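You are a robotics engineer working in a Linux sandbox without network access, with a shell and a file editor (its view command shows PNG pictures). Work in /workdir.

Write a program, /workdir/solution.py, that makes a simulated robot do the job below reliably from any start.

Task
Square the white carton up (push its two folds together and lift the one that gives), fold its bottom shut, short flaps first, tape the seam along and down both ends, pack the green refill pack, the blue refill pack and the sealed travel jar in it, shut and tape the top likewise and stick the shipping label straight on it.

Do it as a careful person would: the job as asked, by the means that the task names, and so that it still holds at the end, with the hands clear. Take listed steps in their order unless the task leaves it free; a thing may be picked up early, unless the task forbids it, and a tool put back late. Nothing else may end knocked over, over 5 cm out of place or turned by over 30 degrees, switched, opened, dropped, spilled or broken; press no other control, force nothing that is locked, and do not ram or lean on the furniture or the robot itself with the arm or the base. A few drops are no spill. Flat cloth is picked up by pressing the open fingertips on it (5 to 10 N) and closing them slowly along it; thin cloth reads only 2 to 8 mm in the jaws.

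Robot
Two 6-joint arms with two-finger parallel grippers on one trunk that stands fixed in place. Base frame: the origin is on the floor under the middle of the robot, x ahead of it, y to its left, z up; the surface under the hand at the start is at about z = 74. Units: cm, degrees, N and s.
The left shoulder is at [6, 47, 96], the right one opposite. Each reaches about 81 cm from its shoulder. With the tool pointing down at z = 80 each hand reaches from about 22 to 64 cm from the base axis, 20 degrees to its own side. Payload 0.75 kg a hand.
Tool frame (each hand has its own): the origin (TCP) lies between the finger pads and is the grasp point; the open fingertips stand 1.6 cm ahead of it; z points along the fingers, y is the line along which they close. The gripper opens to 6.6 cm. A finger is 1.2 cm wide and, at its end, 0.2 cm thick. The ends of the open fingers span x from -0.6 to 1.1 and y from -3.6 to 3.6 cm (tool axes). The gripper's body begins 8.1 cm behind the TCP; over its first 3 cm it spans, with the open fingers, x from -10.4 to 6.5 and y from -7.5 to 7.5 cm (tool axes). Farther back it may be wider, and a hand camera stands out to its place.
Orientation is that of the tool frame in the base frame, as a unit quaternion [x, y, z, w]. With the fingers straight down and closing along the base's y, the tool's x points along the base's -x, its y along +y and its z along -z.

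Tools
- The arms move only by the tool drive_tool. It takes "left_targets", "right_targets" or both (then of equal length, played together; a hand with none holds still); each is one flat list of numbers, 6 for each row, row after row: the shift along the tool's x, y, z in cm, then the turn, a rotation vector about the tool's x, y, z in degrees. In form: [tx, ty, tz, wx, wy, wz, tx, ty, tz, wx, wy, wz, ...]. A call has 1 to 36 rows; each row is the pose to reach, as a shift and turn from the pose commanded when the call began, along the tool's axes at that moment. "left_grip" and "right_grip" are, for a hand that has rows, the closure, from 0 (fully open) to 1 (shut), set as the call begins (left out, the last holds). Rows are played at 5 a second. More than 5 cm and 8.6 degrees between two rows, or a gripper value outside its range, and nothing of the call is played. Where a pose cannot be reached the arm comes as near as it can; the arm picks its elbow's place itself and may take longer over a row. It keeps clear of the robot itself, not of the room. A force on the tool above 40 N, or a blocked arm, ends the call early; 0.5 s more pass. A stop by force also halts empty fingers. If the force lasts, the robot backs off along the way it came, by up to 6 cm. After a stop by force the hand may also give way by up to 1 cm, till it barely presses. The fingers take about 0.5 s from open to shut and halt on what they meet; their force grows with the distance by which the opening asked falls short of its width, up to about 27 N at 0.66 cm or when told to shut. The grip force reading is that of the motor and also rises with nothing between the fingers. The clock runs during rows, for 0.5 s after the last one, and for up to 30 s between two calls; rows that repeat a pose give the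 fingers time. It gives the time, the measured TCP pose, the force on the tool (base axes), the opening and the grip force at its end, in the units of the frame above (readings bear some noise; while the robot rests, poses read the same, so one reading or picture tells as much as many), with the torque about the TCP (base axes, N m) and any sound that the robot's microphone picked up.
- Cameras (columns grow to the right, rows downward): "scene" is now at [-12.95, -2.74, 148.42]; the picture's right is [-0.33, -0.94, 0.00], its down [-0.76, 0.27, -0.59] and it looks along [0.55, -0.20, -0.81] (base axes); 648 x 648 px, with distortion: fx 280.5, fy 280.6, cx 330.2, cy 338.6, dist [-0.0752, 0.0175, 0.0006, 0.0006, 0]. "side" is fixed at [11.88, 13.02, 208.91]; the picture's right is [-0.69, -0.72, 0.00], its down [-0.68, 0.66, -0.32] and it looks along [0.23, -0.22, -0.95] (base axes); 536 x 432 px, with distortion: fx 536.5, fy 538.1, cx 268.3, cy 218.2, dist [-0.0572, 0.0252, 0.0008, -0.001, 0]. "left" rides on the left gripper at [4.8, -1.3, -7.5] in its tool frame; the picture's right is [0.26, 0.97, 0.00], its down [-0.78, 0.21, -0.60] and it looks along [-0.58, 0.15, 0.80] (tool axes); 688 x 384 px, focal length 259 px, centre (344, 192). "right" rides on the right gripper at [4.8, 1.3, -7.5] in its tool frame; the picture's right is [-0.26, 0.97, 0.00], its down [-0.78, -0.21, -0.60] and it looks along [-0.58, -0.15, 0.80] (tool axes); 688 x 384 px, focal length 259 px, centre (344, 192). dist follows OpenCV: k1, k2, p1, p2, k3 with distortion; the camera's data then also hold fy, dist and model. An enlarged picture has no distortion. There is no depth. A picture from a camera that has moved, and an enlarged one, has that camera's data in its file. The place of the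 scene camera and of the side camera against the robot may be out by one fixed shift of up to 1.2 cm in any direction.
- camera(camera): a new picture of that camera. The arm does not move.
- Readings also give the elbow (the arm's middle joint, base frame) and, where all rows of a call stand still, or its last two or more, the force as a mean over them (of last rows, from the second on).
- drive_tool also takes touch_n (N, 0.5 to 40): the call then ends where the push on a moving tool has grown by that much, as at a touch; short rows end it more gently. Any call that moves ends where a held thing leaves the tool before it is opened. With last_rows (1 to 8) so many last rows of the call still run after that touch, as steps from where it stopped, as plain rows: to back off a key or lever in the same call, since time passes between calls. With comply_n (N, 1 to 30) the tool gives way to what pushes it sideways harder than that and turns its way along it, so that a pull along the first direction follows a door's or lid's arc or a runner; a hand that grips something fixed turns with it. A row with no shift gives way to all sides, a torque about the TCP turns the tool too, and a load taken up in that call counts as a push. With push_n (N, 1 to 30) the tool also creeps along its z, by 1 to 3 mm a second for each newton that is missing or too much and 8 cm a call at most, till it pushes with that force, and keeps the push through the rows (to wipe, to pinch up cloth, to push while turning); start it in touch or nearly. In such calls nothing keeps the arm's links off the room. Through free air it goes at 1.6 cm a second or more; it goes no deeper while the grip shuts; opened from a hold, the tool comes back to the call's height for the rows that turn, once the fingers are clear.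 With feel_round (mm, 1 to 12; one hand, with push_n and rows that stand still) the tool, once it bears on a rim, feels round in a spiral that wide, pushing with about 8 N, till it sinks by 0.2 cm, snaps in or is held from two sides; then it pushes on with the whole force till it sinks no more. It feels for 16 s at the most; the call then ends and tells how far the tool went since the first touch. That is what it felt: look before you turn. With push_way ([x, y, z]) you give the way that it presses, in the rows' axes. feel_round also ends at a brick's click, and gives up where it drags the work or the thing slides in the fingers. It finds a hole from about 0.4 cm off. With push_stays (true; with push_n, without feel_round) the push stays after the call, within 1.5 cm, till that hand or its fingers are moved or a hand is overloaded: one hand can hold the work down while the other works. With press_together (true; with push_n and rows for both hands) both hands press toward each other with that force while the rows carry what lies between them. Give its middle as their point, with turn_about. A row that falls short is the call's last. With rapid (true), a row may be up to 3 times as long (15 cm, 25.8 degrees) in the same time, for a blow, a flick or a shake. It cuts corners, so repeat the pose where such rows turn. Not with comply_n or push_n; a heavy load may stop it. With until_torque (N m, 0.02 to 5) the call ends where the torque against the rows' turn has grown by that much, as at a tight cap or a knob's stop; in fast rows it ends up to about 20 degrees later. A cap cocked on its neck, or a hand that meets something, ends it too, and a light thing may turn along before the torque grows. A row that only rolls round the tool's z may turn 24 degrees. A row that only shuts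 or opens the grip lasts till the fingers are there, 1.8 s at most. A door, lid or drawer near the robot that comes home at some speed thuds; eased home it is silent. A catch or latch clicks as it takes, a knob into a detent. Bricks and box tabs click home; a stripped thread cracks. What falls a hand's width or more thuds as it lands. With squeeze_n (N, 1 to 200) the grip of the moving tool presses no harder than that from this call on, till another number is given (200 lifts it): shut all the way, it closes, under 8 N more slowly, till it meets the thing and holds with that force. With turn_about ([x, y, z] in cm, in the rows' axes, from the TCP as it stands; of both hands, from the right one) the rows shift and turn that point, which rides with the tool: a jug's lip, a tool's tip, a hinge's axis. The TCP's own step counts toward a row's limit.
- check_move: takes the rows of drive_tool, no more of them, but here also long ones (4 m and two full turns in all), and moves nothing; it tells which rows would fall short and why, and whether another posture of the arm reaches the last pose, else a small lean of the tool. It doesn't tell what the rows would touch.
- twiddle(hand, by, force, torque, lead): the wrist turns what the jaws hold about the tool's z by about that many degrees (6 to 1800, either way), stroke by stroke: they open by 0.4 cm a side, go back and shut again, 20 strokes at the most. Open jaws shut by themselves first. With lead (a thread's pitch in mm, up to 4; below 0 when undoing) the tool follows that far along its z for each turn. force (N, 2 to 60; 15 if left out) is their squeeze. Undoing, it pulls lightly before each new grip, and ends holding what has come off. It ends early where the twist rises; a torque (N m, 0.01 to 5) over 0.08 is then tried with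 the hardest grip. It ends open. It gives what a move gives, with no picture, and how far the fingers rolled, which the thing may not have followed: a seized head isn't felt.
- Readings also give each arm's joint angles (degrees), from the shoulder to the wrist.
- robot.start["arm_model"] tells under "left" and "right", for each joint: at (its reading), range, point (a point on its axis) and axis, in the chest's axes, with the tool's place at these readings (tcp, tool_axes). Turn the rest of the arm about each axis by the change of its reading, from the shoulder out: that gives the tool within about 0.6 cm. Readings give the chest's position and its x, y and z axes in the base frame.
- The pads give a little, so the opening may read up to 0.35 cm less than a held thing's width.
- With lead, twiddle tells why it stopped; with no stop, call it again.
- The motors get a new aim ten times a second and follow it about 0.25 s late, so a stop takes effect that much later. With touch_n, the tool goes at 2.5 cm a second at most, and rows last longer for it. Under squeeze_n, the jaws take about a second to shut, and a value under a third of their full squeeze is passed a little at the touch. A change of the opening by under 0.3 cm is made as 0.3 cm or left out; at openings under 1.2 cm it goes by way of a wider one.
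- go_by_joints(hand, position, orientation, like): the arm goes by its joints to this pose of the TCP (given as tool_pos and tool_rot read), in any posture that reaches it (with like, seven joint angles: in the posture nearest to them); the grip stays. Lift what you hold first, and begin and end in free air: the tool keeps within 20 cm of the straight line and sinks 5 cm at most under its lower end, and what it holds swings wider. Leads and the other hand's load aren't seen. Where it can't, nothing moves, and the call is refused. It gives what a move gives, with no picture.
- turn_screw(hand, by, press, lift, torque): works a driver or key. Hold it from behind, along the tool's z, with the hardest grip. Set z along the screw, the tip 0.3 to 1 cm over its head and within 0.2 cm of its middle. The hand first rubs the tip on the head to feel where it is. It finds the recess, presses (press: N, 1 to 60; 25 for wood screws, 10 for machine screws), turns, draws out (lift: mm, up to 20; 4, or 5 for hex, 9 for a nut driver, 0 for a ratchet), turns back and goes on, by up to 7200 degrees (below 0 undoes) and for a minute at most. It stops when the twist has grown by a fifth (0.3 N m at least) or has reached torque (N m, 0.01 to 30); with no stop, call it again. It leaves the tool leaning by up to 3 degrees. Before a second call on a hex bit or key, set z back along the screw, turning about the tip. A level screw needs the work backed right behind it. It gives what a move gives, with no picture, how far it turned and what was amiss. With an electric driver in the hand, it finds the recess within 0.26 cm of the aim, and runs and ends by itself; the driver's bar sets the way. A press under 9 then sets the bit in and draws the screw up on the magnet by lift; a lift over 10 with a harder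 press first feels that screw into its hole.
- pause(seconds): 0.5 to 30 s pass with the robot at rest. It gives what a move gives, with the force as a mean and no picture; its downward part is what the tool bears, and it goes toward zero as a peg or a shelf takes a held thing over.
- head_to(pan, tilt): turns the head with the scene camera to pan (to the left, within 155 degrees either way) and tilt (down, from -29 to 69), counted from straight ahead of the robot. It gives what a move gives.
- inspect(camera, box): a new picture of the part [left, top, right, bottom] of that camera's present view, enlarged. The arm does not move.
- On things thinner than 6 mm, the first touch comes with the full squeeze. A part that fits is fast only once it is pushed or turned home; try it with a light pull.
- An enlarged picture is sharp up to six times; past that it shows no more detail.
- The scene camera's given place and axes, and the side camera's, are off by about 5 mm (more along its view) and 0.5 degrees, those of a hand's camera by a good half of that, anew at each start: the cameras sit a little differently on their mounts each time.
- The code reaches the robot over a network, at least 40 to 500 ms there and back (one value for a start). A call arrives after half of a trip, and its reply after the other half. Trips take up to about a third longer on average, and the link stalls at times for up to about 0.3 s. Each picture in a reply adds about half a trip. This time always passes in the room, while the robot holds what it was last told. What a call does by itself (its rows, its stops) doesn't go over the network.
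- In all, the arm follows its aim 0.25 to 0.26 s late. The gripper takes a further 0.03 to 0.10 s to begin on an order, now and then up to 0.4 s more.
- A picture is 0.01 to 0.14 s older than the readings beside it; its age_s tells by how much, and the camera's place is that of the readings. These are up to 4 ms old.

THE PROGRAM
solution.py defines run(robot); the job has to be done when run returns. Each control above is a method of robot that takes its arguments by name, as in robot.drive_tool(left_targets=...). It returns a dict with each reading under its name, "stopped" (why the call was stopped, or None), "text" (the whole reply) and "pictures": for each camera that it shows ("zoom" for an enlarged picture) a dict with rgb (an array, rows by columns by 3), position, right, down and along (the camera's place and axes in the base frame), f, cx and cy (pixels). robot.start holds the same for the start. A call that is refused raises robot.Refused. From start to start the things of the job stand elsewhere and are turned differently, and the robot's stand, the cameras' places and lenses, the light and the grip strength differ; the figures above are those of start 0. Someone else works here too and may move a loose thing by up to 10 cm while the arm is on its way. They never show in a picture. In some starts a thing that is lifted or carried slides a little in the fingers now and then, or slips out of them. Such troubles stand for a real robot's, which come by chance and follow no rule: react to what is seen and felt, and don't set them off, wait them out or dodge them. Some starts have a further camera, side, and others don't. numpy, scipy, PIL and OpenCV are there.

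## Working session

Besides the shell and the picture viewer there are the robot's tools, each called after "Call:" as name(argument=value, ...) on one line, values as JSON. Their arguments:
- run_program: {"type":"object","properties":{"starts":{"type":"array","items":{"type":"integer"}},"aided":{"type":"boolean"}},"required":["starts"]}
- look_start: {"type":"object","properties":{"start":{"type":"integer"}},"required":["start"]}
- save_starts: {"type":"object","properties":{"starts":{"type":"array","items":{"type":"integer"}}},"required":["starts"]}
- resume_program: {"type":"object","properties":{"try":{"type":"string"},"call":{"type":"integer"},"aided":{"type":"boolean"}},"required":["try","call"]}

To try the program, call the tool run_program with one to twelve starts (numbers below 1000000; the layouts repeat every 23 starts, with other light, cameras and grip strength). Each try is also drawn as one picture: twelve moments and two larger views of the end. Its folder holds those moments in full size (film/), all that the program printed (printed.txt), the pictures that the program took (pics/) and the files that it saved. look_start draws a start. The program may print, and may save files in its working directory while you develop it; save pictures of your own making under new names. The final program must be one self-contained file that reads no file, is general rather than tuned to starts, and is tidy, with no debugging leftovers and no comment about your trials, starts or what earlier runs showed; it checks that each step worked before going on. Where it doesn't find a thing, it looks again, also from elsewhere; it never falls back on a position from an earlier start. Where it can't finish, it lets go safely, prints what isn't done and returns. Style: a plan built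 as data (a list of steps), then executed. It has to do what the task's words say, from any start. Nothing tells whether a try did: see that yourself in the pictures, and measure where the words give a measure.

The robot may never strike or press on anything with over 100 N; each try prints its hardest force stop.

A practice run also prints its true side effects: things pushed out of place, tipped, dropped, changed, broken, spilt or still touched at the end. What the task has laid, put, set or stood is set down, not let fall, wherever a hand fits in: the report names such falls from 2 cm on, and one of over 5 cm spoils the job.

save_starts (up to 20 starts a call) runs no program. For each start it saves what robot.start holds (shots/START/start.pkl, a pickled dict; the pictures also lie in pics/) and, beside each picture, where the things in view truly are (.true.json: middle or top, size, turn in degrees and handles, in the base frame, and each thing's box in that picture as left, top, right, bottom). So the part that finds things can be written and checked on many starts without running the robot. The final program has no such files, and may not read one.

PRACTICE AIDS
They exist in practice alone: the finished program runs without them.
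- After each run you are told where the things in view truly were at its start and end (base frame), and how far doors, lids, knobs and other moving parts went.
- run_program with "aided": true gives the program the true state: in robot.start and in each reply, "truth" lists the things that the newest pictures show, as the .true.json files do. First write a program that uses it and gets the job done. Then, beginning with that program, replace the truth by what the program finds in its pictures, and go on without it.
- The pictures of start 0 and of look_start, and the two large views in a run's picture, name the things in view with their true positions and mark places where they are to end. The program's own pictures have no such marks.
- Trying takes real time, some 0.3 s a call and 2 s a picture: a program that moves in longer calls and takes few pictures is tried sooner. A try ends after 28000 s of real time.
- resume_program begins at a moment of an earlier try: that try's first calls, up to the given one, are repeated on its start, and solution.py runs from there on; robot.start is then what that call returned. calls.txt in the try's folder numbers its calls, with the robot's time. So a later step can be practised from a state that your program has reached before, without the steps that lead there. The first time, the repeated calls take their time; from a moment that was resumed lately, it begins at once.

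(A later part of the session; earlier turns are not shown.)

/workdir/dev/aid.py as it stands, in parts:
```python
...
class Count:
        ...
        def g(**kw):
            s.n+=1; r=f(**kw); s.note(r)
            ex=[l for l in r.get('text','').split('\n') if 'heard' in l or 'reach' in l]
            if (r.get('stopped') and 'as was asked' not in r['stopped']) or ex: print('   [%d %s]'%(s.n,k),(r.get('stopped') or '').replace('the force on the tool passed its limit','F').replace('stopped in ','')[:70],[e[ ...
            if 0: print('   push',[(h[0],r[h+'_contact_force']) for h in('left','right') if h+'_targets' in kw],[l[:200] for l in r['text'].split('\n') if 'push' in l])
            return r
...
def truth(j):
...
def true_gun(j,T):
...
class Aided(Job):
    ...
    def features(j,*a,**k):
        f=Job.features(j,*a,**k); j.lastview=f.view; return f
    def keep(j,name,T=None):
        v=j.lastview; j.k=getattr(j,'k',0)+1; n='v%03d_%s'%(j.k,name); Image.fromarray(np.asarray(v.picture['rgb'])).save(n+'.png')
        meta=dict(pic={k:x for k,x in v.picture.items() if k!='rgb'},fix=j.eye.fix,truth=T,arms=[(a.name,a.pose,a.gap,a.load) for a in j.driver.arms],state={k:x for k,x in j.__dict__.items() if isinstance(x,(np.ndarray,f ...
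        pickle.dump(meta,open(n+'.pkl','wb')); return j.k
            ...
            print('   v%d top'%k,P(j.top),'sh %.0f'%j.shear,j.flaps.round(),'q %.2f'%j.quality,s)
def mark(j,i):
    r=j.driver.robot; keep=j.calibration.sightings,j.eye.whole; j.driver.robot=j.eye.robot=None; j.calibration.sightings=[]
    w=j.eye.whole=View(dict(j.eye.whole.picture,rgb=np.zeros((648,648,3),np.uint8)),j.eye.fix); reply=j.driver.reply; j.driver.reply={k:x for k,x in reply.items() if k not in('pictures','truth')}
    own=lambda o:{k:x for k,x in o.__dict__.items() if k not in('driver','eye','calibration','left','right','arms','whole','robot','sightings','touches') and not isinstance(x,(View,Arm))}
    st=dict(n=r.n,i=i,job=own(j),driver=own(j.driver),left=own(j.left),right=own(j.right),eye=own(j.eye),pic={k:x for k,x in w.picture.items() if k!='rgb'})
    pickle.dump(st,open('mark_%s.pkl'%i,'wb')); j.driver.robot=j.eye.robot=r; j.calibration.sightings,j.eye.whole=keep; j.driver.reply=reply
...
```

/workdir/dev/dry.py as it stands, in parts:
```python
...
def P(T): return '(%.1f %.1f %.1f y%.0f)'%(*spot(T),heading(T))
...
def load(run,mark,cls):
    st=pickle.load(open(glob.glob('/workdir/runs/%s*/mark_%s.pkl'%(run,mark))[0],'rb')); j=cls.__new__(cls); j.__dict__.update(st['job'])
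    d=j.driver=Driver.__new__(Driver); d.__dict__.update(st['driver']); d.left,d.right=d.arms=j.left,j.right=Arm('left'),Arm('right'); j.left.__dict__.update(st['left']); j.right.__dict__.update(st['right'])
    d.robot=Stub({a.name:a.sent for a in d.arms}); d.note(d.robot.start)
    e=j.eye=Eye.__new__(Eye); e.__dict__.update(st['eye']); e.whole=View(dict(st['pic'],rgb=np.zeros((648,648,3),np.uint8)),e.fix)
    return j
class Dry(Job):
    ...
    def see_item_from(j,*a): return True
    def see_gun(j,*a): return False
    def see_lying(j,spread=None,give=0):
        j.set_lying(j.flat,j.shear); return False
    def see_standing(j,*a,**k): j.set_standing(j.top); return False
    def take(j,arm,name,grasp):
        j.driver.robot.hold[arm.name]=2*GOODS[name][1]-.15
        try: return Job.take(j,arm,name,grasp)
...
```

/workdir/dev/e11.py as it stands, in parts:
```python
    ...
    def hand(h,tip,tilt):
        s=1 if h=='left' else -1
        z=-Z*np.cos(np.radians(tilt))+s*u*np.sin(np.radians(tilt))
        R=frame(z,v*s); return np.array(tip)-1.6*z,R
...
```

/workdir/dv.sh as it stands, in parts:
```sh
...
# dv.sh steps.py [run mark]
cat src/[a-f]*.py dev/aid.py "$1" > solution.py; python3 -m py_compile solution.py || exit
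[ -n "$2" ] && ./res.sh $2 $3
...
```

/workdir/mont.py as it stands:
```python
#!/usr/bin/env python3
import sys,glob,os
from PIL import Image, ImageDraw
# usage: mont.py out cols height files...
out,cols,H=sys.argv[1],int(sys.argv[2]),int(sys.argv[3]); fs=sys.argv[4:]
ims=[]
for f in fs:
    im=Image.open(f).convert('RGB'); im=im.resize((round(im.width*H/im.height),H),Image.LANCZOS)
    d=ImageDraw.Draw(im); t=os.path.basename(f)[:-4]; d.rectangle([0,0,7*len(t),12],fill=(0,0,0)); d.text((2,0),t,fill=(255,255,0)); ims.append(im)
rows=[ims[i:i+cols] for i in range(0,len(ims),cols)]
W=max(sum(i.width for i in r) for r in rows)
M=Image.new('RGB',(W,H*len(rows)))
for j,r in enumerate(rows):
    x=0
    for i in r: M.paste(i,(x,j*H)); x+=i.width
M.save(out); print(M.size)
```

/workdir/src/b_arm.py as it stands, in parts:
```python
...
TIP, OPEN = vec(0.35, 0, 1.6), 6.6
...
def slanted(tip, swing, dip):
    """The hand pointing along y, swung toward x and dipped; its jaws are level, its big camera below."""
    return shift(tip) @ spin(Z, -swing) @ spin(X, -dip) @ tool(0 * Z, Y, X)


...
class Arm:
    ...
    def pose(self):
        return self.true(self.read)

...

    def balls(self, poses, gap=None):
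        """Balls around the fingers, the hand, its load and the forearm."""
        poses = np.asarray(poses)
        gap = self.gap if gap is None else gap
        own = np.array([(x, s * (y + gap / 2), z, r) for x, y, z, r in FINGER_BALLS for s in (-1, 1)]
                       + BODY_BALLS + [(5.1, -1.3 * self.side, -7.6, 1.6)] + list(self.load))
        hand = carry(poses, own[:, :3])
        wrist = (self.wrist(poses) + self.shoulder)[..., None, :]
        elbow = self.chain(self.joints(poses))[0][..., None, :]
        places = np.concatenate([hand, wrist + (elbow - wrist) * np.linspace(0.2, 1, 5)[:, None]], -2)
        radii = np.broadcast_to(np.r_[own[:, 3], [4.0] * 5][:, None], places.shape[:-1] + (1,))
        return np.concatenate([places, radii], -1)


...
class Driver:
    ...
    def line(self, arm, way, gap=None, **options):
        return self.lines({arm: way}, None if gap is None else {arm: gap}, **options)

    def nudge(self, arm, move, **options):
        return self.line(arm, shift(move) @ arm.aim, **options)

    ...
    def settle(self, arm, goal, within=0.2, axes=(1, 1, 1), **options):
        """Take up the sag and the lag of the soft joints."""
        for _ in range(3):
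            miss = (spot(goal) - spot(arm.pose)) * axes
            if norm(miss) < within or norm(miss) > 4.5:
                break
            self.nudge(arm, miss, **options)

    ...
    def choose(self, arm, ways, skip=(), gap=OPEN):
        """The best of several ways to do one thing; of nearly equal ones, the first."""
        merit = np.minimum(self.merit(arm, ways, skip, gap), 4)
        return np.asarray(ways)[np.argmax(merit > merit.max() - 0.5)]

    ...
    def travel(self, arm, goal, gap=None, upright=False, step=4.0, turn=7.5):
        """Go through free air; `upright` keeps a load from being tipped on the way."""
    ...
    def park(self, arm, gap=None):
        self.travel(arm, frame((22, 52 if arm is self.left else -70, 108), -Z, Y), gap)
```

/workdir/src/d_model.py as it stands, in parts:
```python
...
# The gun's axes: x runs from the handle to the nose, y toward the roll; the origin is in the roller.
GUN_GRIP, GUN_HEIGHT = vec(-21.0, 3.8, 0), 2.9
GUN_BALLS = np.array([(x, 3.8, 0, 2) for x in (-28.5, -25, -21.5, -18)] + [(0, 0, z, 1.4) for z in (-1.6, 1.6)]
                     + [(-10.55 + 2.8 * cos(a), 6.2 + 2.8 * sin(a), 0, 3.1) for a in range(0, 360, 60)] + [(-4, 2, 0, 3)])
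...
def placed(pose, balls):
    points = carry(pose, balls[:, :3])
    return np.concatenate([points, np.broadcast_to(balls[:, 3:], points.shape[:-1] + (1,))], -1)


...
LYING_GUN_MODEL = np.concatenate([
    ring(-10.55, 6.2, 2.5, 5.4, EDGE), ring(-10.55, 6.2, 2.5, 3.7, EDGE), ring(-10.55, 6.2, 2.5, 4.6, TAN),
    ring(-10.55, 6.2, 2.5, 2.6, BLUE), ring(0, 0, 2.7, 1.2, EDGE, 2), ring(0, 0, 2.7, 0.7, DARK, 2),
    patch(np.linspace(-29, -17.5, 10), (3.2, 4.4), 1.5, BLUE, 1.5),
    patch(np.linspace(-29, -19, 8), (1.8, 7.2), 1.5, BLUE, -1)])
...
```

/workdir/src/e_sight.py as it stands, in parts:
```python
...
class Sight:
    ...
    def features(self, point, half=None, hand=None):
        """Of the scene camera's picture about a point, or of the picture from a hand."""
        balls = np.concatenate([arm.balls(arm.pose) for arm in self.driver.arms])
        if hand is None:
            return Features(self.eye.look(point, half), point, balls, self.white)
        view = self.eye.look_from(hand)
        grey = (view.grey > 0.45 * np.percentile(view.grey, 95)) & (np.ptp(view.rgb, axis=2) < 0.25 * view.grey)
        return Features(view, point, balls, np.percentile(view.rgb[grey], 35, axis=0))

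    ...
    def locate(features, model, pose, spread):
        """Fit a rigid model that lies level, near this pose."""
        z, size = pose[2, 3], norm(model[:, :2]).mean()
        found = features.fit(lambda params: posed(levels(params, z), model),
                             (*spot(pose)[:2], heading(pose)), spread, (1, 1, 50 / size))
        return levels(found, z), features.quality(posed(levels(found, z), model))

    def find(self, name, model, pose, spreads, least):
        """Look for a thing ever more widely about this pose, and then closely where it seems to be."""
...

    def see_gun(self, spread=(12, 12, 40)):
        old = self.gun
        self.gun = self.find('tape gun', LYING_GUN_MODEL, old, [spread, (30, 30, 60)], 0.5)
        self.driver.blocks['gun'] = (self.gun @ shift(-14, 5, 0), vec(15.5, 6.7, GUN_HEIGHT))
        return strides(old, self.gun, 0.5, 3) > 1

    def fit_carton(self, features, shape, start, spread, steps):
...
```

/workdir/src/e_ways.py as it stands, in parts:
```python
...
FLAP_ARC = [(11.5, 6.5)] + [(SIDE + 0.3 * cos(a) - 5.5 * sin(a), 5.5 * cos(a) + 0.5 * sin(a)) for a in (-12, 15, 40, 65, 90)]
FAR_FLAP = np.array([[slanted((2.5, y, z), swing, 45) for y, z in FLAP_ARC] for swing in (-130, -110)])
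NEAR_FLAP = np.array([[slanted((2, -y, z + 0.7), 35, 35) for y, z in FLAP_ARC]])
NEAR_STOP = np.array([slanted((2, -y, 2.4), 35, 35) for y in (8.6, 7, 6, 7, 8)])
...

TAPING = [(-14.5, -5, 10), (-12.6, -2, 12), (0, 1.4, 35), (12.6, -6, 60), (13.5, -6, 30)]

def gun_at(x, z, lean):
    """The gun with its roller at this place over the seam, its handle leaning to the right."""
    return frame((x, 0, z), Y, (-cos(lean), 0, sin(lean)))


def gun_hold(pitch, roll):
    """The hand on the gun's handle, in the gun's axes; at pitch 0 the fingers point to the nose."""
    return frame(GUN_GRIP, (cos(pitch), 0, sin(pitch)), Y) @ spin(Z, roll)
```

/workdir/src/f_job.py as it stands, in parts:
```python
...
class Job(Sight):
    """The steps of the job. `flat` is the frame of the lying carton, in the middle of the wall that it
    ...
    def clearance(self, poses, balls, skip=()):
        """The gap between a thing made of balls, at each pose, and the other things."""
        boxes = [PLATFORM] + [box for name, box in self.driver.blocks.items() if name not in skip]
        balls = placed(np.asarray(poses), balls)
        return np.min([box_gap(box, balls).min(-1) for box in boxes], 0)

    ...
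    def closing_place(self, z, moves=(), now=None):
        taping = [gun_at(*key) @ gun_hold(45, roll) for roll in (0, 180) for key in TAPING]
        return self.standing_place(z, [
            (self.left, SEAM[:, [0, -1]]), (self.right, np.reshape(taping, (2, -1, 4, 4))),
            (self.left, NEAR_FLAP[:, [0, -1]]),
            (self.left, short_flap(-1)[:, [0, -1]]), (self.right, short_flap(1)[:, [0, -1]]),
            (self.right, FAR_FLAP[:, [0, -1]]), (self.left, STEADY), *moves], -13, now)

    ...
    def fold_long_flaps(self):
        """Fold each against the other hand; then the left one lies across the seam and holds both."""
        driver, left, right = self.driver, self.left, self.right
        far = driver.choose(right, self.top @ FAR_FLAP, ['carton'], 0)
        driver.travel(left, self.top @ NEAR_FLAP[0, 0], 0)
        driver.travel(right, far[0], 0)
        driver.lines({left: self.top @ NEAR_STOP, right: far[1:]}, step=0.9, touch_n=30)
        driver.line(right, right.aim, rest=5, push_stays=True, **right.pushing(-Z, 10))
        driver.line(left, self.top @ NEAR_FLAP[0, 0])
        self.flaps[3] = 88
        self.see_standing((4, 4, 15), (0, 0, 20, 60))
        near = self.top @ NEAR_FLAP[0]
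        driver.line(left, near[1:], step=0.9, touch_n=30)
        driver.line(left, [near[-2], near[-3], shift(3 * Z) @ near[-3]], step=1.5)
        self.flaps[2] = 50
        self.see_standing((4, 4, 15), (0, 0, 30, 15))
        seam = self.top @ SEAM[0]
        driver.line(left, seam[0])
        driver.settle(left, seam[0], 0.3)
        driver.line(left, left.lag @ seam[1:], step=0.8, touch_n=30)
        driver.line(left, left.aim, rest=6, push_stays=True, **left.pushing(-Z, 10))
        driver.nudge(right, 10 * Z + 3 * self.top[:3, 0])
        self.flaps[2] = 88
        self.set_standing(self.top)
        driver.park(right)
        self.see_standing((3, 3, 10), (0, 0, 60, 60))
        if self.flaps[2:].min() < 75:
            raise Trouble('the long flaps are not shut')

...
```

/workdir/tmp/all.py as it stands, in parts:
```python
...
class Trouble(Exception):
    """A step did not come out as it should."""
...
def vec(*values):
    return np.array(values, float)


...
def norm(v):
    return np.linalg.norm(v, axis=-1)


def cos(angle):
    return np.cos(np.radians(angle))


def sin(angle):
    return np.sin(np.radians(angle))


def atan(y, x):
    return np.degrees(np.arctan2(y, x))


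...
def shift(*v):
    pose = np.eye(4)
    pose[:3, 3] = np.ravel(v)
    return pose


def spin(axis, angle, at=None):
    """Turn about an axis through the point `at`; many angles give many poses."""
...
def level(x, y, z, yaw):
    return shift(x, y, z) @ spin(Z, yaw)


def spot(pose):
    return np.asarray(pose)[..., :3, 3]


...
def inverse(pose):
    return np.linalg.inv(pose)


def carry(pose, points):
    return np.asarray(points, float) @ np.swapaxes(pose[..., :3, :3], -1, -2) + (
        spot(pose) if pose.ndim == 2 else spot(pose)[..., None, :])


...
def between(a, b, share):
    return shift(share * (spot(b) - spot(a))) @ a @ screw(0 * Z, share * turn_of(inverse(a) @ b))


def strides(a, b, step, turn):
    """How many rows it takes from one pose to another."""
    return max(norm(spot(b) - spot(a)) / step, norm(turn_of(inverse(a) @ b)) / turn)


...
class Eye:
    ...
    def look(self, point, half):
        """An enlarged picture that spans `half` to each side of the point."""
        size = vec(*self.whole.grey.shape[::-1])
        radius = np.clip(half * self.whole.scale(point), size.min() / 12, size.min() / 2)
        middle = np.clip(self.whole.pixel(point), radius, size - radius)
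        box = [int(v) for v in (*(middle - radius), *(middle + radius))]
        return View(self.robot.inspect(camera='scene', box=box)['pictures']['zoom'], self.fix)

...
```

Call:
resume_program(try="runs/096_start12", call=181, aided=true)

```text
start 12: the program ran to its end; ended at 477 s after 39 calls; force stops 0; side effects: order box back bottom is still touched; order box front bottom is still touched; picture: runs/100_start12/film.png
truly, at the start (base frame, cm): white carton middle [40.0, -12.5, 74.2], turned -90.0 degrees; refill pack middle [26.2, 9.2, 76.0], turned 78.0 degrees; white carton inside top [34.5, -12.5, 81.8], turned -90.0 degrees; refill pack middle [37.0, 10.0, 76.0], turned -93.0 degrees; sealed travel jar middle [27.2, 27.3, 79.1], turned 106.0 degrees; shipping label middle [50.0, 14.0, 81.5], turned -90.0 degrees; white carton left bottom flap middle [30.5, -9.0, 74.8], turned to 0.0 degrees (shut 90.0, open 0.0); white carton left wall middle [40.0, -9.0, 74.8], turned to 2.0 degrees (shut 90.0, open 0.0); white carton front bottom flap middle [30.1, -12.5, 74.2], turned to 0.0 degrees (shut 90.0, open 0.0); white carton left top flap middle [49.5, -9.0, 74.8], turned to 0.0 degrees (shut 90.0, open 0.0); white carton front top flap middle [49.9, -12.5, 74.2], turned to 0.0 degrees (shut 90.0, open 0.0); white carton back bottom flap middle [30.1, -27.5, 75.1], turned to 0.0 degrees (shut 90.0, open 0.0); white carton back wall middle [40.0, -27.5, 75.1], turned to 178.0 degrees (shut 90.0, open 0.0); white carton back top flap middle [49.9, -27.5, 75.1], turned to 0.0 degrees (shut 90.0, open 0.0); label feeder middle [52.6, 14.0, 77.7], turned -90.0 degrees
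truly, at the end (base frame, cm): white carton middle [22.7, -12.0, 87.6], turned -95.0 degrees; refill pack middle [60.8, 37.8, 76.0], turned 0.0 degrees; white carton inside top [30.4, -12.7, 93.1], turned -95.0 degrees; refill pack middle [43.3, 37.7, 76.0], turned -179.0 degrees; sealed travel jar middle [27.2, 27.3, 79.1], turned 106.0 degrees; shipping label middle [50.0, 14.0, 81.5], turned -90.0 degrees; white carton back bottom flap middle [34.2, -12.9, 93.6], turned to 90.9 degrees (shut 90.0, open 0.0); white carton front bottom flap middle [26.5, -12.4, 93.9], turned to 86.9 degrees (shut 90.0, open 0.0); white carton left bottom flap middle [31.1, -5.2, 92.5], turned to 102.1 degrees (shut 90.0, open 0.0); white carton right bottom flap middle [29.6, -20.1, 92.3], turned to 104.9 degrees (shut 90.0, open 0.0); white carton back wall middle [38.0, -13.3, 87.6], turned to 89.3 degrees (shut 90.0, open 0.0); white carton left wall middle [31.4, -1.5, 87.6], turned to 90.7 degrees (shut 90.0, open 0.0); white carton right wall middle [29.3, -23.8, 87.6], turned to 90.7 degrees (shut 90.0, open 0.0); white carton back top flap middle [38.2, -13.3, 77.8], turned to -2.6 degrees (shut 90.0, open 0.0); white carton front top flap middle [23.0, -12.0, 77.8], turned to 4.3 degrees (shut 90.0, open 0.0); white carton left top flap middle [31.4, -1.6, 78.1], turned to 1.1 degrees (shut 90.0, open 0.0)
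truly, parts that move: white carton left bottom flap turns from 90 (shut) to 0 (open) degrees: 0 at the start, 0 to 172 on the way, 102.1 at the end; white carton left wall turns from 90 (shut) to 0 (open) degrees: 2 at the start, 2 to 90.8 on the way, 90.7 at the end; white carton front bottom flap turns from 90 (shut) to 0 (open) degrees: 0 at the start, -1.4 to 86.9 on the way, 86.9 at the end; white carton left top flap turns from 90 (shut) to 0 (open) degrees: 0 at the start, 0 to 1.2 on the way, 1.1 at the end; white carton front top flap turns from 90 (shut) to 0 (open) degrees: 0 at the start, 0 to 5.8 on the way, 4.3 at the end; white carton back bottom flap turns from 90 (shut) to 0 (open) degrees: 0 at the start, -1.4 to 91.2 on the way, 90.9 at the end; white carton back wall turns from 90 (shut) to 0 (open) degrees: 178 at the start, 89.2 to 178 on the way, 89.3 at the end; white carton back top flap turns from 90 (shut) to 0 (open) degrees: 0 at the start, -4.1 to 1.3 on the way, -2.6 at the end
 4.7  8.1] w 0.6 
     [190] l tip [-10.3  -0.8  -2.6] err [0.2 0.4 1. ] F [-1.5  0.4  6.6] w 6.6 
     [191] l tip [-10.8  -0.9  -3. ] err [ 0.2  0.4 -0.2] F [12.7  4.8  1.5] w 0.8 
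     [192] l tip [-10.1   2.4  -2.4] err [-0.1 -0.3 -0.3] F [-12.1  -7.1  -4.3] w 0.8 r tip [11.3 -2.5 -1.9] err [-0.2  0.2 -0. ] F [-4.8  7.7  1.5] w 0.6 
     [193] l tip [-10.1   2.5  -2.6] err [-0.2 -0.4 -0.1] F [-10.9  -5.3  -2.9] w 0.8 r tip [11.3 -2.7 -2.3] err [-0.4  0.2  0.4] F [-6.3  6.6  6.9] w 0.6 
     [194] l tip [-9.6  2.7  9.5] err [-0.1  0.1  0.1] F [-15.8  -6.3  -6.9] w 6.6 r tip [11.2 -2.6  9.6] err [ 0.1  0.1 -0.7] F [ 0.6  1.3 -5.6] w 6.6 
   v18 top (31.6 -12.7 93.7 y-95) sh 90 [98. 98.  0.  0.] q 0.63 true (31.9 -12.6 y-94) z 93.6 tilt 0 sh 89 bbf=-1 fbf=-1 lbf=102 rbf=105
#6 fold_short_flaps done: call 197 t=422 cpu 4 margin 2.4
     [198] l tip [  2.  -11.3   7.4] err [-0.   0.2  0.2] F [5.5 0.2 2.9] w 0.0 
     [199] r tip [ 2.3 11.5  6.5] err [-0.2 -0.  -0. ] F [-2.3  5.1  4. ] w 0.0 
     [200] l tip [ 2.7 -9.   2.4] err [ 0.6 -1.   0. ] F [ 8.4 -1.1  1.3] w 0.0 r tip [3.  3.5 1.5] err [0.6 1.3 1. ] F [ 3.1  5.  12.2] w 0.0 
     [201] r tip [3.  3.4 1.1] err [0.5 1.2 0.4] F [2.6 5.  9.8] w 0.0 
     [202] l tip [  2.  -11.3   5.5] err [-0.   0.2 -1.6] F [ 1.6  1.  -5.9] w 0.0 
   v19 top (30.2 -12.7 93.7 y-95) sh 90 [98. 98. 20. 84.] q 0.66 true (30.6 -12.7 y-96) z 93.6 tilt 0 sh 90 bbf=91 fbf=1 lbf=102 rbf=104
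     [206] l tip [ 3.1 -3.6  3.5] err [ 1.1 -1.4  2.2] F [ 5.4 -1.8 11.2] w 0.0 
     [207] l tip [ 2.1 -4.6  6.4] err [ 0.1 -0.2 -1.8] F [ 2.7  0.5 -5.9] w 0.0 
   v20 top (30.3 -12.8 93.7 y-94) sh 90 [98. 98. 28. 90.] q 0.75 true (30.8 -12.8 y-96) z 93.6 tilt 0 sh 91 bbf=90 fbf=26 lbf=102 rbf=104
     [211] l tip [-0.6 -0.8  7.9] err [-0.1  0.2 -0.1] F [-16.8  -2.5  -1.8] w 0.0 
     [212] l tip [-0.5  2.7  2.2] err [-0.2  1.   1.6] F [3.7 2.2 8.6] w 0.0 
     [213] l tip [-0.6  2.8  0.7] err [-0.3  1.1  0.4] F [1.1 1.9 8.6] w 0.0 
     [214] r tip [5.1 3.2 8.5] err [-0.2 -0.1 -2.3] F [-1.1  0.9 -5.5] w 0.0 
     [215] r tip [57.7 -4.6 11.3] err [ 0.1  0.2 -1.4] F [7.6 6.1 2.2] w 0.0 
   v21 top (30.1 -12.9 93.7 y-95) sh 90 [98. 98. 86. 43.] q 0.49 true (30.4 -12.7 y-95) z 93.6 tilt 0 sh 91 bbf=90 fbf=86 lbf=102 rbf=104
TROUBLE fold_long_flaps the long flaps are not shut
   at l tip [ 33.4 -12.5  94.4] err [1.3 0.1 0.3] F [-0.6  3.7 11.3] w 0.0 ease 3.4
   at r tip [ 21.7 -69.9 106. ] err [ 0.1  0.1 -0.4] F [ 0.2  0.5 -4.6] w 0.0 ease 8.4
```

```bash
cd /workdir && python3 mont.py tmp/m.png 3 520 runs/100*/v019_top.png runs/100*/v020_top.png runs/100*/v021_top.png; cat dev/see.py dev/draw.py
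```

```text
(1560, 520)
exec(open('/workdir/dev/dry.py').read())
from PIL import Image
def view(run,k):
    f=glob.glob('/workdir/runs/%s*/v%03d*.pkl'%(run,k))[0]; m=pickle.load(open(f,'rb')); v=View(dict(m['pic'],rgb=np.array(Image.open(f[:-3]+'png'))),m['fix']); v.meta=m; v.state=m['state']
    v.balls=[]
    for n,p,g,l in m['arms']: a=Arm(n); a.gap=g; a.load=l; v.balls.append(a.balls(p))
    v.balls=np.concatenate(v.balls); return v
def draw(view,model,im=None,k=1):
    im=np.array(view.picture['rgb']) if im is None else im
    for p,m in zip(view.pixel(model[:,:3]),model):
        if m[6]==EDGE: cv2.circle(im,np.int32(p*k*8).tolist(),10,(255,0,0),-1,shift=3)
        elif m[7]>0: cv2.circle(im,np.int32(p*k*8).tolist(),8,(0,255,255),-1,shift=3)
    return im
def sheet(ims,cols,size,out='/workdir/tmp/m.png'):
    ims=[cv2.resize(i,(size,size*i.shape[0]//i.shape[1]),interpolation=cv2.INTER_AREA) for i in ims]; ims+=[ims[0]*0]*(-len(ims)%cols)
    cv2.imwrite(out,np.vstack([np.hstack(ims[i:i+cols]) for i in range(0,len(ims),cols)])[...,::-1])
```

View /workdir/tmp/m.png

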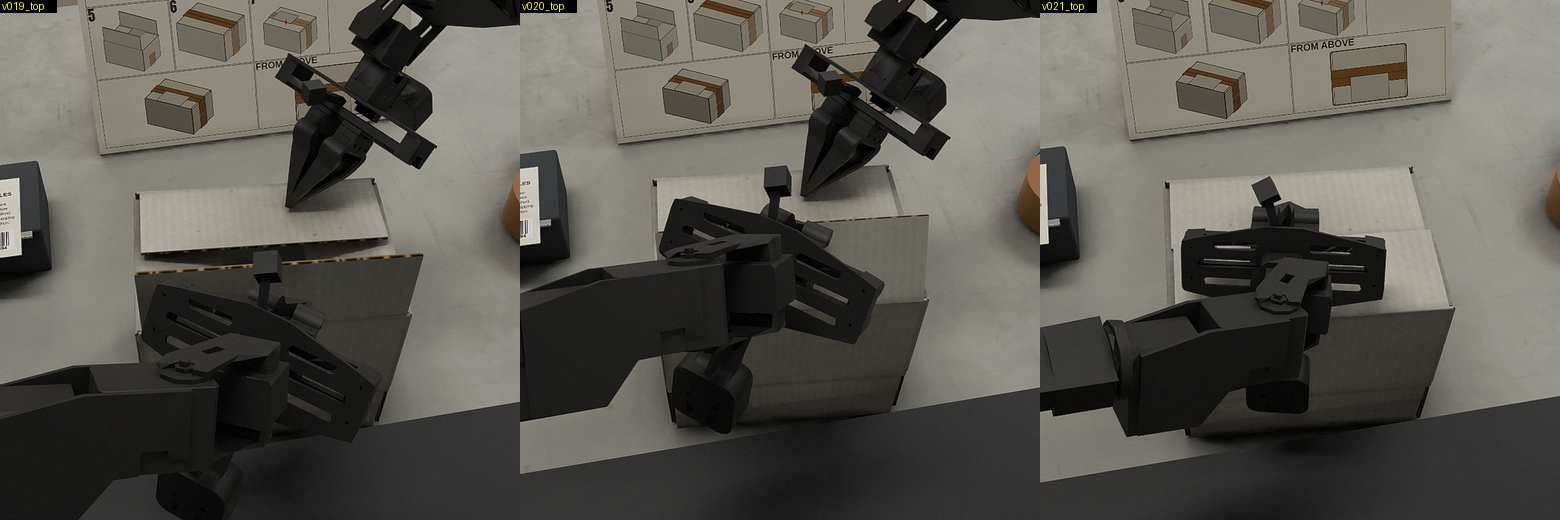

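```bash
cd /workdir && python3 - <<'E'
s=open('src/d_model.py').read()
s=s.replace("vec(-21.0, 3.8, 0)","vec(-22.7, 3.8, 0)")
open('src/d_model.py','w').write(s)
s=open('src/e_ways.py').read()
s=s.replace('''def gun_hold(pitch, roll):''','''def gun_hold(pitch):''').replace("(cos(pitch), 0, sin(pitch)), Y) @ spin(Z, roll)","(cos(pitch), 0, sin(pitch)), Y)")
s=s.replace("TAPING = [","PITCH = 50\nTAPING = [")
s=s.replace("NEAR_FLAP = np.array([[slanted((2, -y, z + 0.7), 35, 35) for y, z in FLAP_ARC]])","NEAR_FLAP = np.array([[slanted((1.5, -y, 1.4 * z - 1.5), 35, 35) for y, z in FLAP_ARC]])")
open('src/e_ways.py','w').write(s)
s=open('src/e_sight.py').read()
s=s.replace("balls = np.concatenate([arm.balls(arm.pose) for arm in self.driver.arms])","balls = np.concatenate([arm.balls(arm.pose, loaded=False) for arm in self.driver.arms])")
s=s.replace('''    def see_gun(self, spread=(12, 12, 40)):
        old = self.gun
        self.gun = self.find('tape gun', LYING_GUN_MODEL, old, [spread, (30, 30, 60)], 0.5)
        self.driver.blocks['gun'] = (self.gun @ shift(-14, 5, 0), vec(15.5, 6.7, GUN_HEIGHT))
        return strides(old, self.gun, 0.5, 3) > 1
''','''    def set_gun(self, gun):
        self.gun = gun
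        self.driver.blocks['gun'] = (gun @ shift(-14, 5, 0), vec(15.5, 6.7, GUN_HEIGHT))

    def see_gun(self, spread=(12, 12, 40)):
        self.set_gun(self.find('tape gun', LYING_GUN_MODEL, self.gun, [spread, (30, 30, 60)], 0.5))

    def see_gun_from(self, arm):
        """Tells whether the gun lies under the hand."""
        new, self.quality = self.locate(self.features(carry(self.gun, (-14, 5, 0)), hand=arm), LYING_GUN_MODEL,
                                        self.gun, (2.5, 2.5, 6))
        if self.quality > 0.42:
            self.set_gun(new)
        return self.quality > 0.42
''')
open('src/e_sight.py','w').write(s)
s=open('src/b_arm.py').read()
s=s.replace("def balls(self, poses, gap=None):","def balls(self, poses, gap=None, loaded=True):").replace("+ list(self.load))","+ list(self.load) * loaded)")
open('src/b_arm.py','w').write(s)
s=open('src/f_job.py').read()
s=s.replace("taping = [gun_at(*key) @ gun_hold(45, roll) for roll in (0, 180) for key in TAPING]","taping = [[gun_at(*key) @ gun_hold(PITCH) for key in TAPING]]").replace("np.reshape(taping, (2, -1, 4, 4))","taping")
s=s.replace('''        self.see_standing((3, 3, 10), (0, 0, 60, 60))
        if self.flaps[2:].min() < 75:
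''','''        self.see_standing((3, 3, 10), (0, 0, 0, 0))
        _, across, height = carry(inverse(self.top) @ left.pose, TIP)
        if across < 0.7 or abs(height - 0.5) > 1:
''')
s=s.rstrip()+'''

    def set_hold(self, hold):
        self.hold = hold
        self.right.load = placed(hold, GUN_BALLS)

    def grip_gun(self):
        driver, arm = self.driver, self.right
        for _ in range(5):
            self.see_gun()
            grips = np.array([gun_hold(tilt - 90) for tilt in (10, 25, 0, 35)])
            grip = inverse(self.gun) @ driver.choose(arm, np.array([shift(z * Z) @ self.gun @ grips for z in (0, 9)]).swapaxes(0, 1), ['gun'])[0]
            driver.travel(arm, shift(9 * Z) @ self.gun @ grip, 5)
            if self.see_gun_from(arm):
                driver.line(arm, [shift(z * Z) @ self.gun @ grip for z in (6, 3.5)], step=1.5)
                driver.settle(arm, shift(3.5 * Z) @ self.gun @ grip)
                driver.nudge(arm, -3.7 * Z, step=1, touch_n=20)
                if abs(driver.grip(arm, 0) - 2.2) < 0.5:
                    return
                driver.line(arm, shift(7 * Z) @ arm.aim, 5)
            driver.park(arm)
        raise Trouble('the tape gun could not be gripped')

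    def airing_place(self):
        """Where the gun can hang, nose down, while the hand swings about its handle."""
        places = np.array([level(x, y, z, yaw) @ spin(Y, 90) @ shift(-GUN_GRIP)
                           for x, y, z, yaw in product(range(30, 55, 4), range(-62, -25, 4), (106, 110, 115), (0, -20, 20))])
        merit = self.driver.merit(self.right, places[:, None] @ [gun_hold(pitch) for pitch in (10, 35, 60, 85)], ['gun'])
        merit = np.minimum(merit, self.clearance(places, GUN_BALLS, ['gun']) - 5)
        return places[np.argmax(np.minimum(merit, 3) - 0.02 * norm(spot(places) - spot(self.gun)))]

    def take_gun(self):
        """Lift the gun till it hangs, and swing the hand on round to the side of its steel plate."""
        driver, arm = self.driver, self.right
        self.grip_gun()
        del driver.blocks['gun']
        place = self.airing_place()
        start, end = arm.aim, place @ gun_hold(20)
        driver.line(arm, [shift(9 * Z) @ start, shift(0, 0, 103 - between(start, end, 0.5)[2, 3]) @ between(start, end, 0.5), end], step=1.5, turn=4)
        self.shot('hang')
        driver.line(arm, [place @ gun_hold(pitch) for pitch in (45, PITCH + 22)], turn=4, rest=3)
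        self.shot('swung')
        driver.line(arm, place @ gun_hold(PITCH), turn=4, rest=3)
        self.set_hold(inverse(gun_hold(PITCH)))
        self.shot('back')
'''
open('src/f_job.py','w').write(s)
s=open('dev/aid.py').read()
s=s.replace("def mark(j,i):",'''def gunrep(j,T,G=None):
    if 'blue tape gun' not in T: return None,'gun unseen'
    G=true_gun(j,T); h=inverse(G)@j.right.pose; g=inverse(j.top)@G
    return G,'grip %s pitch %.0f off %.1f %.1f | roller %s lean %.0f tilt %.1f yaw %.1f'%(spot(h),atan(h[2,2],h[0,2]),np.degrees(np.arcsin(h[0,1])),np.degrees(np.arcsin(h[2,1])),spot(g),atan(-g[0,0],-g[2,0]),np.degrees(np.arcsin(g[2,2])),np.degrees(np.arcsin(g[0,2])))
def shot(j,name,half=22):
    T=truth(j); G,s=gunrep(j,T); j.lastview=j.eye.look(carry(G,(-9,4,0)) if G is not None else spot(j.top),half); j.truegun=G if G is not None else np.eye(4); print('   v%d'%j.keep(name,T),name,s)
Aided.shot=shot
def _sgf(j,arm):
    old=j.gun; r=Job.see_gun_from(j,arm); k=j.keep('hand'); T=truth(j); print('   v%d hand gun'%k,P(old),'->',P(j.gun),'q %.2f'%j.quality,'true',P(true_gun(j,T)) if 'blue tape gun' in T else ''); return r
Aided.see_gun_from=_sgf
def mark(j,i):''')
open('dev/aid.py','w').write(s)
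s=open('dev/dry.py').read()
s=s.replace("    def see_gun(j,*a): return False\n","""    def see_gun(j,*a): return False
    def see_gun_from(j,*a): return True
    def shot(j,*a): pass
    def grip_gun(j):
        j.driver.robot.hold['right']=2.2; Job.grip_gun(j)
""")
open('dev/dry.py','w').write(s)
E
cat > dev/s1.py <<'E'
STEPS=[('survey',),('clear_goods',),('drag_flat',),('square_up',),('stand_up',),('fold_short_flaps',),('fold_long_flaps',),('take_gun',),('show',)]
LOUD=['take_gun']
def show(j):
    d,a=j.driver,j.right; j.set_hold(inverse(a.pose)@j.truegun)
    for key in ((16,4,35),(6,5,35),(-16,2,20),(-15,-5,10)):
        d.travel(a,j.top@gun_at(*key)@inverse(j.hold),upright=True,step=3,turn=5); d.line(a,a.aim,rest=3); j.shot('at')
E
cat > tmp/t3.py <<'E'
exec(open('/workdir/tmp/t2.py').read())
j=load('100',6,Dry); j.fold_long_flaps(); print(P(j.gun)); j.take_gun(); print(P(j.airing_place()@shift(GUN_GRIP)@spin(Y,-90)))
exec(open('dev/s1.py').read()); j.truegun=j.right.pose@j.hold; show(j)
E
python3 tmp/t3.py && ./dv.sh dev/s1.py 100 6
```

```text
(55.6 -54.7 76.9 y12)
(50.0 -54.0 106.0 y20)
100_start12 call 197
```

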